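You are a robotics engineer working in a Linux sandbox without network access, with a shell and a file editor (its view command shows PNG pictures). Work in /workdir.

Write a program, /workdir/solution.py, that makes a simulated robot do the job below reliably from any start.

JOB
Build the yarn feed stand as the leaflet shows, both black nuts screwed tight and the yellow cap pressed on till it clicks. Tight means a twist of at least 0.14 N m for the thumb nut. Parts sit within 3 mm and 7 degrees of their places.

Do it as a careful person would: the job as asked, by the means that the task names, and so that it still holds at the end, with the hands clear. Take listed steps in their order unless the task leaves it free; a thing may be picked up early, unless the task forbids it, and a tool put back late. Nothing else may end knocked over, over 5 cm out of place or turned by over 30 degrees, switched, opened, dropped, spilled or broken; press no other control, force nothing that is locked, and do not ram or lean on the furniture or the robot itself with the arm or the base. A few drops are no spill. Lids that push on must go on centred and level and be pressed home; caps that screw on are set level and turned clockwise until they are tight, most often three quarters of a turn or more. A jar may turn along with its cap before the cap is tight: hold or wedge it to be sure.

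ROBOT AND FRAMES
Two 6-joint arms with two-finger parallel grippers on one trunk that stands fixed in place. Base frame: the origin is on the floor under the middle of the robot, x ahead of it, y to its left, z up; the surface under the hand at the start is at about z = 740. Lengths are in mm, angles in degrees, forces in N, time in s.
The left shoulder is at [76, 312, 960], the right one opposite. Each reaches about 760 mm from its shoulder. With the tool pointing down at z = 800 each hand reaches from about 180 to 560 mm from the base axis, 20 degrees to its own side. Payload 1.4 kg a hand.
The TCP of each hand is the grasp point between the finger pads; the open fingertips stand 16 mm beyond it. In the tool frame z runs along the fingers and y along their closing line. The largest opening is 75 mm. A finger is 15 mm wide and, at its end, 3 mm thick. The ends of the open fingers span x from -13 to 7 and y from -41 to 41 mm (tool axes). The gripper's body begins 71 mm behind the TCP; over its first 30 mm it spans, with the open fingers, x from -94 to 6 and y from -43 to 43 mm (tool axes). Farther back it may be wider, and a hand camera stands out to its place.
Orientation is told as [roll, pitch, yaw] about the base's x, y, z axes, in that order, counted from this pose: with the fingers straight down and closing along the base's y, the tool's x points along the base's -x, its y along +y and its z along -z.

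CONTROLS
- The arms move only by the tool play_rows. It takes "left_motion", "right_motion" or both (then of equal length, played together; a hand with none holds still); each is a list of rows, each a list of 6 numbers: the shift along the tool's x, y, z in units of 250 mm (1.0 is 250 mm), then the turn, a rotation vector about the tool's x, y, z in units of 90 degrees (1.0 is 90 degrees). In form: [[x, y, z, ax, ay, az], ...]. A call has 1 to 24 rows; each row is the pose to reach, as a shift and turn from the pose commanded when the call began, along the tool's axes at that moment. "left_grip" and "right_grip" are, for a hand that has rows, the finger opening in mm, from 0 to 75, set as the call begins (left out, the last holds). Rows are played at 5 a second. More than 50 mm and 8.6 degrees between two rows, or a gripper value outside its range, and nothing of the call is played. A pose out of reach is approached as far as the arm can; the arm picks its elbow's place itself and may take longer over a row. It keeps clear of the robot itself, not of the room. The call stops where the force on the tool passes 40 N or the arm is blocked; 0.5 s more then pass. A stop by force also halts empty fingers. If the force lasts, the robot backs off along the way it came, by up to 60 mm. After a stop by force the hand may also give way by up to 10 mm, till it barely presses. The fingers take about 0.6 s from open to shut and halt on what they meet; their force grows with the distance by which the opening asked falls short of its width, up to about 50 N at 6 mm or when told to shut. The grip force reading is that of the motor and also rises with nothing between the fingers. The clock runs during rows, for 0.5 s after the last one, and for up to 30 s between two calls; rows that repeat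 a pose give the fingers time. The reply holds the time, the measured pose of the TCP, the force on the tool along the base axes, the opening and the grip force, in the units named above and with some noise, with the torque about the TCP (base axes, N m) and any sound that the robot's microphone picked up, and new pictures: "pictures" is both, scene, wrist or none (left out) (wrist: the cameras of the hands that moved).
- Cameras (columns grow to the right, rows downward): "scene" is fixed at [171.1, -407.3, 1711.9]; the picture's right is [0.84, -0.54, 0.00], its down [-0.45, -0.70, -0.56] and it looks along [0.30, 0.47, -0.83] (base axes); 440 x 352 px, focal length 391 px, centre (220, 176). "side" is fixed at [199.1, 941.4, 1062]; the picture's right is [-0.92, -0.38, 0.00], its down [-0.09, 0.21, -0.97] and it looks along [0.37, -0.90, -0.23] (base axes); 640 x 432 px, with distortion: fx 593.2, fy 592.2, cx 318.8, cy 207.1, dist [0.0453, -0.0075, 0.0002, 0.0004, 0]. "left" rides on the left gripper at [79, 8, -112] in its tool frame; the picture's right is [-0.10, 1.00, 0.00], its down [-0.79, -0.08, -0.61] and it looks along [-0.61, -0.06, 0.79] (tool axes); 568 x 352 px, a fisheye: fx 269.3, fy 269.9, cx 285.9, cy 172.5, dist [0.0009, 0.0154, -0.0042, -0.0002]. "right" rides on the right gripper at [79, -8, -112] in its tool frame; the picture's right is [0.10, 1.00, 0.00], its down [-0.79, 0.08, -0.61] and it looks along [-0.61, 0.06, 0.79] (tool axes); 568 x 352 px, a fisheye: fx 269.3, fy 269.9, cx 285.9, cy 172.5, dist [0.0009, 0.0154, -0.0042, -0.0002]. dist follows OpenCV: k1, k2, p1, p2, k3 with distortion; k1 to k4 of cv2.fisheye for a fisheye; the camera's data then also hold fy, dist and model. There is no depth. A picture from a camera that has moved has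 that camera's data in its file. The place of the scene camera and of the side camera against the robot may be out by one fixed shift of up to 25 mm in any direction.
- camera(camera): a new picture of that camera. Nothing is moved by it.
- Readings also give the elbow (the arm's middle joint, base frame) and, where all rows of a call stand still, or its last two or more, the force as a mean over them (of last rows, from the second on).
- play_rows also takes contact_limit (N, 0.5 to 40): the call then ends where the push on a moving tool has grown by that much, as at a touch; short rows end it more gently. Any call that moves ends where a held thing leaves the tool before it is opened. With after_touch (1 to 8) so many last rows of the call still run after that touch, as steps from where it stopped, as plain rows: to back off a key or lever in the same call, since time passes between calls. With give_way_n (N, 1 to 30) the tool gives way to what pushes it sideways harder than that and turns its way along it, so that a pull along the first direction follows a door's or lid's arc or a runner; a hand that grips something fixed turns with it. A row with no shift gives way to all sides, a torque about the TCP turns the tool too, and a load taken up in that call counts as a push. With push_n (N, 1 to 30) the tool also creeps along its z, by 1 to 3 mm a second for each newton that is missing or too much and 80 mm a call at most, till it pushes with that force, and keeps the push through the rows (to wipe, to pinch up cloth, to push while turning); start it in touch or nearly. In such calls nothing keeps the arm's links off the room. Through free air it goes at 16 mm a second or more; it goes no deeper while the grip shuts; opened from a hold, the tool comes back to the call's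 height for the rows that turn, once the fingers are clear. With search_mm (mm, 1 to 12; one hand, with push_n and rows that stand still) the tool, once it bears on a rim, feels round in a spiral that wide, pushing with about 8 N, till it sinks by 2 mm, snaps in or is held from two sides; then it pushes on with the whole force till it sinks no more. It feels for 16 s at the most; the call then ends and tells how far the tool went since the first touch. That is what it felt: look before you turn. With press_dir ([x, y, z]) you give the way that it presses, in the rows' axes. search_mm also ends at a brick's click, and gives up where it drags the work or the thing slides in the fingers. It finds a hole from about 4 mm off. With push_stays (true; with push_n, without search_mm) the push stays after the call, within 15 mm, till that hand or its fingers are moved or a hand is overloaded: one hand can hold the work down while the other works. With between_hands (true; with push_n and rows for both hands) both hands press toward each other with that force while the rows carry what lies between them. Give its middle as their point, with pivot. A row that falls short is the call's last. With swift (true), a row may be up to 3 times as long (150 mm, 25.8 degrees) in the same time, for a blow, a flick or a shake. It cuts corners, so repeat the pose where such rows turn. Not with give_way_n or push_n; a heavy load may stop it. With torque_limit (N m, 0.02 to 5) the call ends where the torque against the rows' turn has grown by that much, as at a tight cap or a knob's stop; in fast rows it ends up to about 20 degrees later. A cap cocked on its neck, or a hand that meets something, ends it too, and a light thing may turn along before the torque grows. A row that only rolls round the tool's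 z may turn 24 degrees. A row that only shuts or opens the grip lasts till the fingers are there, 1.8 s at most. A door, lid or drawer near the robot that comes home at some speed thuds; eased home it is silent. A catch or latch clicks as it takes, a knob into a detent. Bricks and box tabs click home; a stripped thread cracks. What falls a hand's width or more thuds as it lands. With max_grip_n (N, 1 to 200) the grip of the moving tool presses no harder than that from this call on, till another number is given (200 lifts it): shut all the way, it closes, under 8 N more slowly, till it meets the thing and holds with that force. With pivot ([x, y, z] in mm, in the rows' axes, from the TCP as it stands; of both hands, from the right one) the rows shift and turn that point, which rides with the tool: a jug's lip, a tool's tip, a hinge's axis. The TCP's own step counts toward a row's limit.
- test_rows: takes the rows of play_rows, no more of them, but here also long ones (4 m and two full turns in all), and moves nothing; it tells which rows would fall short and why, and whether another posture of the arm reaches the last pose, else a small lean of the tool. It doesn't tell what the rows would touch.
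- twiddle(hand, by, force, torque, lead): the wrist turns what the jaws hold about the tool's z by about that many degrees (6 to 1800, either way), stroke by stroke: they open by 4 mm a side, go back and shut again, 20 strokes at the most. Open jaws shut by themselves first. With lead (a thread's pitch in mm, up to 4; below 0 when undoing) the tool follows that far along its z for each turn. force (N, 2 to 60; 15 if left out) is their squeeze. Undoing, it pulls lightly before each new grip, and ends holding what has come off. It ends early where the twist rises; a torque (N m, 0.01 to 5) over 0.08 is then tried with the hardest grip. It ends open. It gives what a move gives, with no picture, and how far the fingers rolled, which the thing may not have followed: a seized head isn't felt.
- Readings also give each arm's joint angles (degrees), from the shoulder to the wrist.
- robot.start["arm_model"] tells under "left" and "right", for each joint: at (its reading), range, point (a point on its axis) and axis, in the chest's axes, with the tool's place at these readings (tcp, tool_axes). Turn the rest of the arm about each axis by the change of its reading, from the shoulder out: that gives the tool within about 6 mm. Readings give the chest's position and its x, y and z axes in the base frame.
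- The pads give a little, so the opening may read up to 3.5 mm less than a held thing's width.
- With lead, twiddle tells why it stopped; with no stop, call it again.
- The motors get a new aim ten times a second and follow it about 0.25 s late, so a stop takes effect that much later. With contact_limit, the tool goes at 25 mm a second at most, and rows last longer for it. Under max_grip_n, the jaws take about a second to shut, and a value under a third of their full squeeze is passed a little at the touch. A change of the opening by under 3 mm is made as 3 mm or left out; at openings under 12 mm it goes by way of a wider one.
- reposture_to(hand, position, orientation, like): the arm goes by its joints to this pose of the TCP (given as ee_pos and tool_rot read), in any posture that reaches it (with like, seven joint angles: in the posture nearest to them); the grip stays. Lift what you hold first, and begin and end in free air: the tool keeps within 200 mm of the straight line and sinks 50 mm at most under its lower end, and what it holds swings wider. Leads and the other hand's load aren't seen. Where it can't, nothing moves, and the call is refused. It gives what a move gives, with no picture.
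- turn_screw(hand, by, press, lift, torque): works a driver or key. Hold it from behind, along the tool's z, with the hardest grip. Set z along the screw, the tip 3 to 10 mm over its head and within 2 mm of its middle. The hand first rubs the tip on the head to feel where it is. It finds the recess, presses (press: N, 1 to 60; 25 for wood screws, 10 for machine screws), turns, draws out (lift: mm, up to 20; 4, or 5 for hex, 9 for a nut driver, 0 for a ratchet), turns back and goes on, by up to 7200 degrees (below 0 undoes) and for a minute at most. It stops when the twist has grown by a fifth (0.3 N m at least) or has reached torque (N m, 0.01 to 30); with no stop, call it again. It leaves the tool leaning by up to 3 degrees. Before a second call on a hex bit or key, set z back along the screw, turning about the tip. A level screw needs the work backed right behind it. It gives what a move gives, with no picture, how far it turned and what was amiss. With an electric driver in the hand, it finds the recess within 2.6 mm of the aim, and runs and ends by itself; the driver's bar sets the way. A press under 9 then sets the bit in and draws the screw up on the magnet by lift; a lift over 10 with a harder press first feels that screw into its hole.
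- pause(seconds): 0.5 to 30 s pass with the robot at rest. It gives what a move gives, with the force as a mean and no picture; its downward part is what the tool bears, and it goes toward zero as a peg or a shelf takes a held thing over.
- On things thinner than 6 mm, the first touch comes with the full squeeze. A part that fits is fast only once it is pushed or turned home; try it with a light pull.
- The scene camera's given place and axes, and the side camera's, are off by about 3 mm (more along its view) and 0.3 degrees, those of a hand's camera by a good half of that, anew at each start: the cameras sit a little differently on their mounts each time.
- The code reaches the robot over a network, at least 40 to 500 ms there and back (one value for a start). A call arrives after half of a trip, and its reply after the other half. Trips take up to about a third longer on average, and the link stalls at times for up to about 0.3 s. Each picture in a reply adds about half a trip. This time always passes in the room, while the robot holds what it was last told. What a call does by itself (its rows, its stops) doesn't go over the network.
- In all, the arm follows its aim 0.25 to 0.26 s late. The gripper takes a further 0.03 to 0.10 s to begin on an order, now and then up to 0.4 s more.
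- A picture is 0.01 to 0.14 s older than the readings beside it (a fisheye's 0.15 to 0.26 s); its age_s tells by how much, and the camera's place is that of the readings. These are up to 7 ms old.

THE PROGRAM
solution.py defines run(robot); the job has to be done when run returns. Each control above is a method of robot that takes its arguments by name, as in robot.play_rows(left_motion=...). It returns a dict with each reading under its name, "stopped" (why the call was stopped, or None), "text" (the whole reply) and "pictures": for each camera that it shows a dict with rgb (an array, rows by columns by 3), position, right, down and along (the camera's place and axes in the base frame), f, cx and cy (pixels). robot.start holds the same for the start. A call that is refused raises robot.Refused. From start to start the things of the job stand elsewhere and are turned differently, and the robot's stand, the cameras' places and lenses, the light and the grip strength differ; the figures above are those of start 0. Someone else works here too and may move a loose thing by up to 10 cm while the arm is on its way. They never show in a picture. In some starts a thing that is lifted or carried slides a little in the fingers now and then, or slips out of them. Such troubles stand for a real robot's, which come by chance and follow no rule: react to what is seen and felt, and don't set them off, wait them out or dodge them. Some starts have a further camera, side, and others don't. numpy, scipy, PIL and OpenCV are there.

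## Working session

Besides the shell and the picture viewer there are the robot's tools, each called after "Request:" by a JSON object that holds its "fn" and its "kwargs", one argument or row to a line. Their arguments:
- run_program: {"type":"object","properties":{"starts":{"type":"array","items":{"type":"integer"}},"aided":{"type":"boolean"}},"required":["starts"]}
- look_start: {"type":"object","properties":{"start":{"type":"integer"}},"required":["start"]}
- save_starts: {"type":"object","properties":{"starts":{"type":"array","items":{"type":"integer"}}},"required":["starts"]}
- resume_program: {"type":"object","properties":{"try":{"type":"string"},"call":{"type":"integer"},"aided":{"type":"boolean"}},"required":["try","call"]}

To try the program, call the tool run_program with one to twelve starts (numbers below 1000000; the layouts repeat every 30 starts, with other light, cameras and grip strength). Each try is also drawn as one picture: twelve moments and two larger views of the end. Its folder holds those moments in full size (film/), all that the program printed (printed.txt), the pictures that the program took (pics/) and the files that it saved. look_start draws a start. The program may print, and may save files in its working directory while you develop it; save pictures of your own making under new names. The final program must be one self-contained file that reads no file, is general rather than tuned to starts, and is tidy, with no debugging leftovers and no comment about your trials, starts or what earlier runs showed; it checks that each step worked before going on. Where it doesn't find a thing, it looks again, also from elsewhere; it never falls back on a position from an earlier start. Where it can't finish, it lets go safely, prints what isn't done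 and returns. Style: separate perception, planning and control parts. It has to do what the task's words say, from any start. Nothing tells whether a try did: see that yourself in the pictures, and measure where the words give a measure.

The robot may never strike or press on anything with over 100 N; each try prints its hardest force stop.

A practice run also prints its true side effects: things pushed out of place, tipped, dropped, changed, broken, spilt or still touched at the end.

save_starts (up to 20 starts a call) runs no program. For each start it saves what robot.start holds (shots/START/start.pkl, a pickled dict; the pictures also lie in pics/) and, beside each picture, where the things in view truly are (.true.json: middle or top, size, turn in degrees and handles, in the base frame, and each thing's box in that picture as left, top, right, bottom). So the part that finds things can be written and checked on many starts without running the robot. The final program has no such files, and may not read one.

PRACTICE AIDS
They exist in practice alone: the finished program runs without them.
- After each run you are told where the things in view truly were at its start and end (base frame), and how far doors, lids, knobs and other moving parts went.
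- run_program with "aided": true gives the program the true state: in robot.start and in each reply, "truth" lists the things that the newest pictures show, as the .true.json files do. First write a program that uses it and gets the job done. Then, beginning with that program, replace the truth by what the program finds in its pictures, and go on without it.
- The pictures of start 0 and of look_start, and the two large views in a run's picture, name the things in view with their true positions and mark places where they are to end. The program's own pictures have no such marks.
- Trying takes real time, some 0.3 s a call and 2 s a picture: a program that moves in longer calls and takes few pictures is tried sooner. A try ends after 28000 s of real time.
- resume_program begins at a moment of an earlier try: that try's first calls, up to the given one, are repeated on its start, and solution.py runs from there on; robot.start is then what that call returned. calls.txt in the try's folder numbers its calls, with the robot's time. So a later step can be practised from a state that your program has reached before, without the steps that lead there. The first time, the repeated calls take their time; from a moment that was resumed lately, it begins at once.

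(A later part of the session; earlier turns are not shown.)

View /workdir/tmp/m.png

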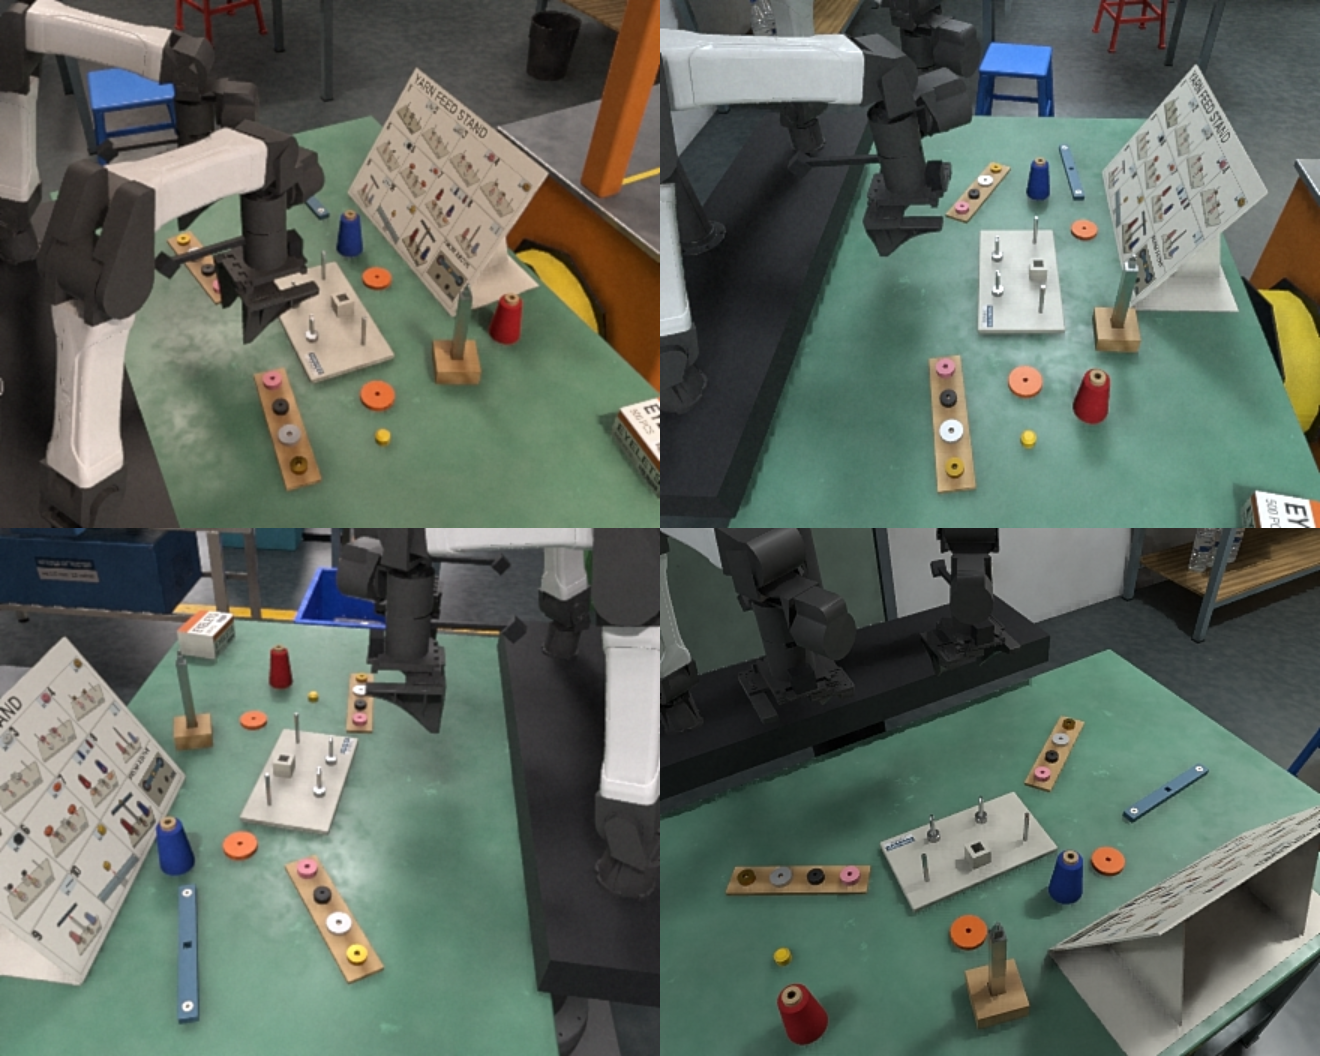

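```bash
cd /workdir && ls -la src dev && wc -l src/*.py && cat src/a_geometry.py src/b_models.py
```

```text
dev:
total 180
drwxr-xr-x 2 agent agent  4096 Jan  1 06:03 .
drwxr-xr-x 9 agent agent  4096 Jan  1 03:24 ..
-rw-r--r-- 1 agent agent   620 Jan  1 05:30 build.py
-rw-r--r-- 1 agent agent   325 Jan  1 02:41 crop.py
-rw-r--r-- 1 agent agent  1355 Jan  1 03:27 devtools.py
-rw-r--r-- 1 agent agent  2092 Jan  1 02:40 exp1.py
-rw-r--r-- 1 agent agent  1801 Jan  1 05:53 exp10.py
-rw-r--r-- 1 agent agent  1986 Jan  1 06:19 exp11.py
-rw-r--r-- 1 agent agent  2421 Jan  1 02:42 exp2.py
-rw-r--r-- 1 agent agent  1991 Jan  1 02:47 exp3.py
-rw-r--r-- 1 agent agent  1748 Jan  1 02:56 exp4.py
-rw-r--r-- 1 agent agent  1133 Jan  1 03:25 exp5.py
-rw-r--r-- 1 agent agent   923 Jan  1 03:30 exp6.py
-rw-r--r-- 1 agent agent  3778 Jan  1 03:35 exp7.py
-rw-r--r-- 1 agent agent   665 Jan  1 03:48 exp8.py
-rw-r--r-- 1 agent agent   619 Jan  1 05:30 exp9.py
-rw-r--r-- 1 agent agent  2312 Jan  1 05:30 harness.py
-rw-r--r-- 1 agent agent  2159 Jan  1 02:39 kin.py
-rw-r--r-- 1 agent agent 90957 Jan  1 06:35 lib.py
-rw-r--r-- 1 agent agent   757 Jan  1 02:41 mont.py
-rw-r--r-- 1 agent agent  1017 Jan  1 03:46 pv.py
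-rw-r--r-- 1 agent agent   939 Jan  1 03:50 replay.py
-rw-r--r-- 1 agent agent  3384 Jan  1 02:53 vis0.py

src:
total 112
drwxr-xr-x 2 agent agent  4096 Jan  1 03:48 .
drwxr-xr-x 9 agent agent  4096 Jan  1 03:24 ..
-rw-r--r-- 1 agent agent 10131 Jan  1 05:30 a_geometry.py
-rw-r--r-- 1 agent agent  5814 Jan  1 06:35 b_models.py
-rw-r--r-- 1 agent agent 28301 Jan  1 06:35 c_perception.py
-rw-r--r-- 1 agent agent 16603 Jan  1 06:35 d_planning.py
-rw-r--r-- 1 agent agent  8905 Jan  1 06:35 e_control.py
-rw-r--r-- 1 agent agent 21203 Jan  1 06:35 f_job.py
  242 src/a_geometry.py
  119 src/b_models.py
  569 src/c_perception.py
  289 src/d_planning.py
  172 src/e_control.py
  422 src/f_job.py
 1813 total
"""Builds the yarn feed stand with two arms and their hand cameras.

Geometry    rigid motions, convex solids, the arm's joint chain
Models      the shapes and colours of the parts and of the gripper
Perception  fits the shapes to pictures; one filter holds the parts' places and the arms' errors
Planning    grasps, viewpoints and routes that are within reach and keep clear of things
Control     moves of the soft joints, with their friction allowed for
Job         the leaflet's steps, each checked before the next

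Lengths are in mm, angles in radians, forces in N.
"""
from itertools import product

import cv2
import numpy as np
from scipy.optimize import lsq_linear
from scipy.spatial import ConvexHull
from scipy.spatial.distance import cdist
from scipy.spatial.transform import Rotation

DEG = np.pi / 180
UP = np.array([0.0, 0.0, 1.0])
TABLE_Z = 740.0
TOOL_DOWN = np.diag([-1.0, 1.0, -1.0])
RANDOM = np.random.default_rng(0)


# ======================================================================================
# Geometry
# ======================================================================================

def skew(v):
    return np.cross(np.eye(3), np.asarray(v, float)[..., None, :])


def rotation(vector):
    """Rotation matrices of rotation vectors."""
    angle = np.linalg.norm(vector, axis=-1)[..., None, None] + 1e-12
    k = skew(vector) / angle
    return np.eye(3) + np.sin(angle) * k + (1 - np.cos(angle)) * k @ k


def pose(turn, place):
    place = np.asarray(place, float)
    result = np.zeros(np.broadcast_shapes(turn.shape[:-2], place.shape[:-1]) + (4, 4))
    result[..., :3, :3], result[..., :3, 3], result[..., 3, 3] = turn, place, 1
    return result


def shift(x=0.0, y=0.0, z=0.0):
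    return pose(np.eye(3), [x, y, z])


def upright(place, yaw=0.0):
    return pose(rotation(np.multiply.outer(yaw, UP)), place)


def invert(frame):
    back = np.swapaxes(frame[..., :3, :3], -1, -2)
    return pose(back, -(back @ frame[..., :3, 3:])[..., 0])


def apply(frame, points):
    """Points (n, 3) or one point, given in the frame, in the frame's parent."""
    points = np.asarray(points, float)
    place = frame[..., :3, 3] if points.ndim == 1 else frame[..., None, :3, 3]
    return points @ np.swapaxes(frame[..., :3, :3], -1, -2) + place


def twist(six):
    """The motion made of a shift (first three) and a rotation vector (last three)."""
    six = np.asarray(six, float)
    return pose(rotation(six[..., 3:]), six[..., :3])


def untwist(frame):
    place = frame[..., :3, 3]
    turn = Rotation.from_matrix(frame[..., :3, :3].reshape(-1, 3, 3)).as_rotvec()
    return np.concatenate([place, turn.reshape(place.shape)], axis=-1)


def adjoint(frame):
    """Takes small twists in the frame's axes to twists in its parent's."""
    result = np.zeros((6, 6))
    result[:3, :3] = result[3:, 3:] = frame[:3, :3]
    result[:3, 3:] = skew(frame[:3, 3]) @ frame[:3, :3]
    return result


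def spread(shifts, turns):
    """Covariance of a twist with these standard deviations."""
    return np.diag(np.r_[np.broadcast_to(shifts, 3), np.broadcast_to(turns, 3)] ** 2.0)


def yaw_of(frame):
    return np.arctan2(frame[1, 0], frame[0, 0])


def lean_of(frame):
    return np.arccos(np.clip(frame[2, 2], -1, 1))


def wrap(angle, period=2 * np.pi):
    return (angle + period / 2) % period - period / 2


def line(start, end, step=2.5):
    """Samples of an edge: rows of a point and the stretch of edge that it stands for."""
    start, end = np.asarray(start, float), np.asarray(end, float)
    count = int(np.clip(np.linalg.norm(end - start) / step, 2, 50))
    stride = (end - start) / count
    return np.c_[start + np.outer(np.arange(count) + 0.5, stride), np.tile(stride, (count, 1))]


def circle(x, y, z, radius):
    count = int(np.clip(radius * 3, 12, 48))
    angle = (np.arange(count) + 0.5) * 2 * np.pi / count
    cos, sin, stride = np.cos(angle), np.sin(angle), 2 * np.pi * radius / count
    return np.c_[x + radius * cos, y + radius * sin, z + 0 * cos, -sin * stride, cos * stride, 0 * cos]


def rectangle(x, y, z, half_x, half_y):
    corners = [(x + i * half_x, y + j * half_y, z) for i, j in ((-1, -1), (1, -1), (1, 1), (-1, 1))]
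    return np.vstack([line(corners[i - 1], corners[i]) for i in range(4)])


class Solid:
    """A convex solid, kept as the planes round the given corners."""

    def __init__(self, corners, colour=None):
        self.corners, self.colour = np.array(corners, float), colour
        self.planes = np.unique(ConvexHull(self.corners).equations.round(5), axis=0)
        self.centre = (self.corners.min(0) + self.corners.max(0)) / 2
        self.radius = np.linalg.norm(self.corners - self.centre, axis=1).max()

    def distance(self, points):
        """Lower bound of the points' distances to the solid; below zero inside it."""
        to_ball = np.linalg.norm(points - self.centre, axis=-1) - self.radius
        return np.maximum((points @ self.planes[:, :3].T + self.planes[:, 3]).max(-1), to_ball)

    def hit(self, eye, rays):
        """How far each unit ray from the eye runs until it enters the solid."""
        depth = np.full(len(rays), np.inf)
        to_centre = self.centre - eye
        near = to_centre @ to_centre - (rays @ to_centre) ** 2 < self.radius ** 2
        if near.any():
            rate = rays[near] @ self.planes[:, :3].T
            rate[np.abs(rate) < 1e-9] = 1e-9
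            reach = -(self.planes[:, :3] @ eye + self.planes[:, 3] + 0.05) / rate
            enter = np.where(rate < 0, reach, -np.inf).max(1)
            leave = np.where(rate > 0, reach, np.inf).min(1)
            depth[near] = np.where((leave > enter) & (enter > 0), enter, np.inf)
        return depth


class Box(Solid):
    def __init__(self, half_x, half_y, bottom, top, colour=None, at=(0, 0)):
        feet = list(product((at[0] - half_x, at[0] + half_x), (at[1] - half_y, at[1] + half_y)))
        super().__init__([(*foot, z) for foot in feet for z in (bottom, top)], colour)
        self.outline = np.vstack([rectangle(*at, z, half_x, half_y) for z in (bottom, top)]
                                 + [line((*foot, bottom), (*foot, top)) for foot in feet])

    def edges(self, eye):
        return self.outline


class Drum(Solid):
    """An upright cylinder, or a cut cone where a top radius is given."""

    def __init__(self, radius, bottom, top, colour=None, at=(0, 0), top_radius=None):
        self.at, self.ends = at, ((radius, bottom), (top_radius or radius, top))
        super().__init__([self.rim(end, k * np.pi / 8) for end in self.ends for k in range(16)], colour)
        self.rims = np.vstack([circle(*at, z, r) for r, z in self.ends])

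    def rim(self, end, angle):
        return self.at[0] + end[0] * np.cos(angle), self.at[1] + end[0] * np.sin(angle), end[1]

    def edges(self, eye):
        (r0, z0), (r1, z1) = self.ends
        dx, dy = eye[:2] - self.at
        radius = r0 + (r1 - r0) * (eye[2] - z0) / (z1 - z0)
        facing, half = np.arctan2(dy, dx), np.arccos(np.clip(radius / np.hypot(dx, dy), -1, 1))
        flanks = [line(*(self.rim(end, facing + s * half) for end in self.ends)) for s in (-1, 1)]
        return np.vstack([self.rims] + flanks)


class Chain:
    """An arm's six joints as the robot describes them."""

    JOINTS = [0, 1, 3, 4, 5, 6]

    def __init__(self, start, side):
        model = start["arm_model"][side]
        chest = pose(np.array(start["chest axes"]).T, start["chest position"])
        self.rest = np.radians(model["at"])[self.JOINTS]
        self.limits = np.radians(model["range"])[self.JOINTS].T
        self.points = apply(chest, np.array(model["point"])[self.JOINTS])
        axes = np.array(model["axis"])[self.JOINTS] @ chest[:3, :3].T
        self.axes = axes / np.linalg.norm(axes, axis=1, keepdims=True)
        self.tool = twist(untwist(chest @ pose(np.array(model["tool_axes"]).T, model["tcp"])))

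    def links(self, joints, errors=None):
        """How each link has moved from its rest place, with small errors in the joints' seats."""
        turns = rotation(self.axes * (joints - self.rest)[..., None])
        steps = pose(turns, self.points - (turns @ self.points[..., None])[..., 0])
        if errors is not None:
            steps = pose(np.eye(3), self.points) @ twist(errors) @ pose(np.eye(3), -self.points) @ steps
        for i in range(1, 6):
            steps[..., i, :, :] = steps[..., i - 1, :, :] @ steps[..., i, :, :]
        return steps

    def forward(self, joints):
        return self.links(joints)[..., 5, :, :] @ self.tool

    def skeleton(self, links):
        """The joints' points and axes."""
        turns = links[..., :3, :3]
        return (turns @ self.points[..., None])[..., 0] + links[..., :3, 3], (turns @ self.axes[..., None])[..., 0]

    def jacobian(self, joints, point=(0, 0, 0)):
        """Speed of a point of the tool, and the tool's turning, for each joint (base axes)."""
        links = self.links(joints)
        points, axes = self.skeleton(links)
        lever = apply(links[..., 5, :, :] @ self.tool, point)[..., None, :] - points
        return np.swapaxes(np.concatenate([np.cross(axes, lever), axes], -1), -1, -2)

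    def solve(self, targets, guess, forward=None):
        """Joint angles for tool poses, and by how much each pose is missed."""
        joints = np.array(np.broadcast_to(guess, targets.shape[:-2] + (6,)))
        weight = np.repeat([1.0, 200.0], 3)
        for _ in range(25):
            tool = (forward or self.forward)(joints)
            turn = targets[..., :3, :3] @ np.swapaxes(tool[..., :3, :3], -1, -2)
            miss = untwist(pose(turn, targets[..., :3, 3] - tool[..., :3, 3])) * weight
            if np.abs(miss).max() < 0.02:
                break
            slope = self.jacobian(joints) * weight[:, None]
            back = np.swapaxes(slope, -1, -2)
            step = np.linalg.solve(back @ slope + 20 * np.eye(6), back @ miss[..., None])[..., 0]
            step /= np.maximum(1, np.abs(step).max(-1, keepdims=True) / 0.35)
            joints = np.clip(joints + step, *self.limits)
        return joints, np.linalg.norm(miss, axis=-1)


# ======================================================================================
# Models: each shape stands on z = 0 of its own frame
# ======================================================================================

# Ranges of hue (degrees), saturation, and brightness against the table's.
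COLOURS = {
    "table": ((120, 175), (0.1, 0.5), (0.35, 9)),
    "plate": ((-180, 360), (-1, 0.15), (0.5, 9)),
    "silver": ((-180, 360), (-1, 0.17), (0.6, 9)),
    "black": ((-180, 360), (-1, 0.5), (-1, 0.6)),
    "wood": ((26, 45), (0.23, 0.6), (0.25, 9)),
    "brass": ((30, 53), (0.47, 2), (0.2, 9)),
    "yellow": ((44, 62), (0.58, 2), (0.25, 9)),
    "orange": ((12, 29), (0.55, 2), (0.25, 9)),
    "red": ((-12, 10), (0.58, 2), (0.12, 9)),
    "pink": ((-25, 10), (0.2, 0.55), (0.3, 9)),
    "blue": ((213, 240), (0.5, 2), (0.12, 9)),
    "slate": ((182, 213), (0.19, 0.55), (0.25, 9)),
}


class Shape:
    """Solids and drawn edges of a kind of thing; `period` is the yaw after which it looks the same."""

    def __init__(self, solids, marks=(), period=0.0):
        self.solids, self.marks, self.period = solids, list(marks), period
        self.colour = solids[0].colour
        corners = np.vstack([solid.corners for solid in solids])
        self.low, self.high = corners.min(0), corners.max(0)
        self.centre, self.size = (self.low + self.high) / 2, np.linalg.norm(self.high - self.low) / 2
        self.height, self.radius = self.high[2], self.high[1]
        margin = np.clip(self.size / 2, 8, 20)
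        cloud = RANDOM.uniform(solids[0].corners.min(0) - margin, solids[0].corners.max(0) + margin, (6000, 3))
        gap = solids[0].distance(cloud)
        self.inside = cloud[gap < -1][:120]
        self.around = cloud[(gap > 2) & (np.abs(cloud[:, 2] - solids[0].centre[2]) < self.height / 2)][:120]

    def edges(self, eye):
        return np.vstack([solid.edges(eye) for solid in self.solids] + self.marks)


def ring_shape(radius, height, bore, colour):
    return Shape([Drum(radius, 0, height, colour)], [circle(0, 0, height, bore)])


def cone_shape(colour):
    return Shape([Drum(26.8, 0, 80.2, colour, top_radius=18.8), Drum(11, 80.2, 89.2, "wood")],
                 [circle(0, 0, 89.2, 4.7)])


# Places on the base; its x runs to the right along the long side, its y to the rear.
POSTS = {"left": (-45.0, -39.7), "right": (45.0, -39.7)}
SPINDLES = {"left": (-90.1, 35.3), "right": (90.1, 35.3)}
SOCKET = (0.0, 35.3)
PLATE_TOP, COLLAR_TOP, SHAFT_TOP, POST_TOP, SPINDLE_TOP, SOCKET_TOP = 12.7, 25.3, 61.6, 70.5, 78.5, 43.3
MAST_SHOULDER, TENON_TOP, PIN_TOP, MAST_IN_BLOCK = 159.1, 172.2, 182.7, 6.0
THREAD_PITCH = 1.0


def base_shape():
    solids = [Box(130, 74.4, 0, PLATE_TOP, "plate"), Box(16, 16, PLATE_TOP, SOCKET_TOP, "plate", SOCKET)]
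    for at in POSTS.values():
        solids += [Drum(10.6, PLATE_TOP, COLLAR_TOP, at=at), Drum(3.9, COLLAR_TOP, SHAFT_TOP, at=at),
                   Drum(2.8, SHAFT_TOP, POST_TOP - 1, at=at)]
    solids += [Drum(3.9, PLATE_TOP, SPINDLE_TOP - 1, at=at) for at in SPINDLES.values()]
    marks = [rectangle(*SOCKET, SOCKET_TOP, 9.05, 9.05), rectangle(100.3, -53.4, PLATE_TOP, 24.8, 4.9)]
    return Shape(solids, marks, 2 * np.pi)


SHAPES = {
    "base": base_shape(),
    "strip": Shape([Box(110, 25.7, 0, 7.6, "wood")], period=np.pi),
    "block": Shape([Box(35, 35, 0, 30.7, "wood")], period=np.pi / 2),
    "tension disc": ring_shape(17.05, 8.8, 4.1, "silver"),
    "wax ring": ring_shape(15.0, 11.7, 4.1, "pink"),
    "brass weight": ring_shape(12.9, 9.7, 4.1, "brass"),
    "thumb nut": ring_shape(12.7, 11.5, 2.9, "black"),
    "cone seat": ring_shape(26.8, 9.9, 4.0, "orange"),
    "red cone": cone_shape("red"),
    "blue cone": cone_shape("blue"),
    "mast": Shape([Box(9, 9, 0, MAST_SHOULDER), Box(4.8, 4.8, MAST_SHOULDER, TENON_TOP),
                   Drum(2.7, TENON_TOP, PIN_TOP)], period=np.pi / 2),
    "guide bar": Shape([Box(105, 11.9, 0, 12.3, "slate")],
                       [rectangle(0, 0, 12.3, 5.35, 5.35)]
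                       + [circle(x, 0, 12.3, r) for x in (-89.8, 89.8) for r in (6.5, 2.4)], np.pi),
    "cap": Shape([Drum(10.9, 0, 12.3, "yellow"), Drum(10.9, 12.3, 16.6, "yellow", top_radius=7)]),
}
FIXTURES = ("base", "strip", "block")
KIT = {"base": 1, "strip": 2, "block": 1, "red cone": 1, "blue cone": 1, "cone seat": 2, "guide bar": 1,
       "cap": 1, "wax ring": 2, "tension disc": 2, "thumb nut": 2, "brass weight": 2}

# The gripper in tool axes. A finger's sections are (z, far x, near x, thickness).
FINGER_SECTIONS = np.array([(16, -3, 7, 3), (9, -7, 9.5, 3.5), (-19, -28, 10, 7), (-54, -52, 10, 23),
                            (-71, -64, 9, 25)], float)
FINGERS = [Solid([(x, side * y, z) for z, far, near, thick in sections
                  for x in (far - 1, near + 1) for y in (-0.8, thick + 1)])
           for side in (-1, 1) for sections in (FINGER_SECTIONS[:3], FINGER_SECTIONS[2:])]
FINGERTIP = (7.0, 0.0, 16.0)
PALM = Box(52, 46, -200, -63, at=(-43, 0))
LIMB = Box(38, 38, -30, 270)


def gripper_balls():
    """Balls (x, y, z, radius, jaw) that fill the gripper; jaw is -1 or 1 on a finger, else 0."""
    balls = []
    for z in (14, 9, 3, -4, -12, -22, -34, -47, -60):
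        far, near, thick = (np.interp(-z, -FINGER_SECTIONS[:, 0], FINGER_SECTIONS[:, k]) for k in (1, 2, 3))
        radius = max(2, thick / 2)
        for x, jaw in product(np.linspace(far + radius, near - radius, 3 if z > 0 else 5), (-1, 1)):
            balls.append((x, jaw * radius, z, radius, jaw))
    balls += [(x, y, -85, 20, 0) for x in (-75, -43, -11) for y in (-32, 0, 32)]
    balls += [(-44.6, 0, z, 44, 0) for z in (-125, -165)]
    balls += [(81, 0, -115, 24, 0), (50, 0, -125, 18, 0), (20, 0, -130, 18, 0)]
    return np.array(balls)


GRIPPER_BALLS = gripper_balls()
```

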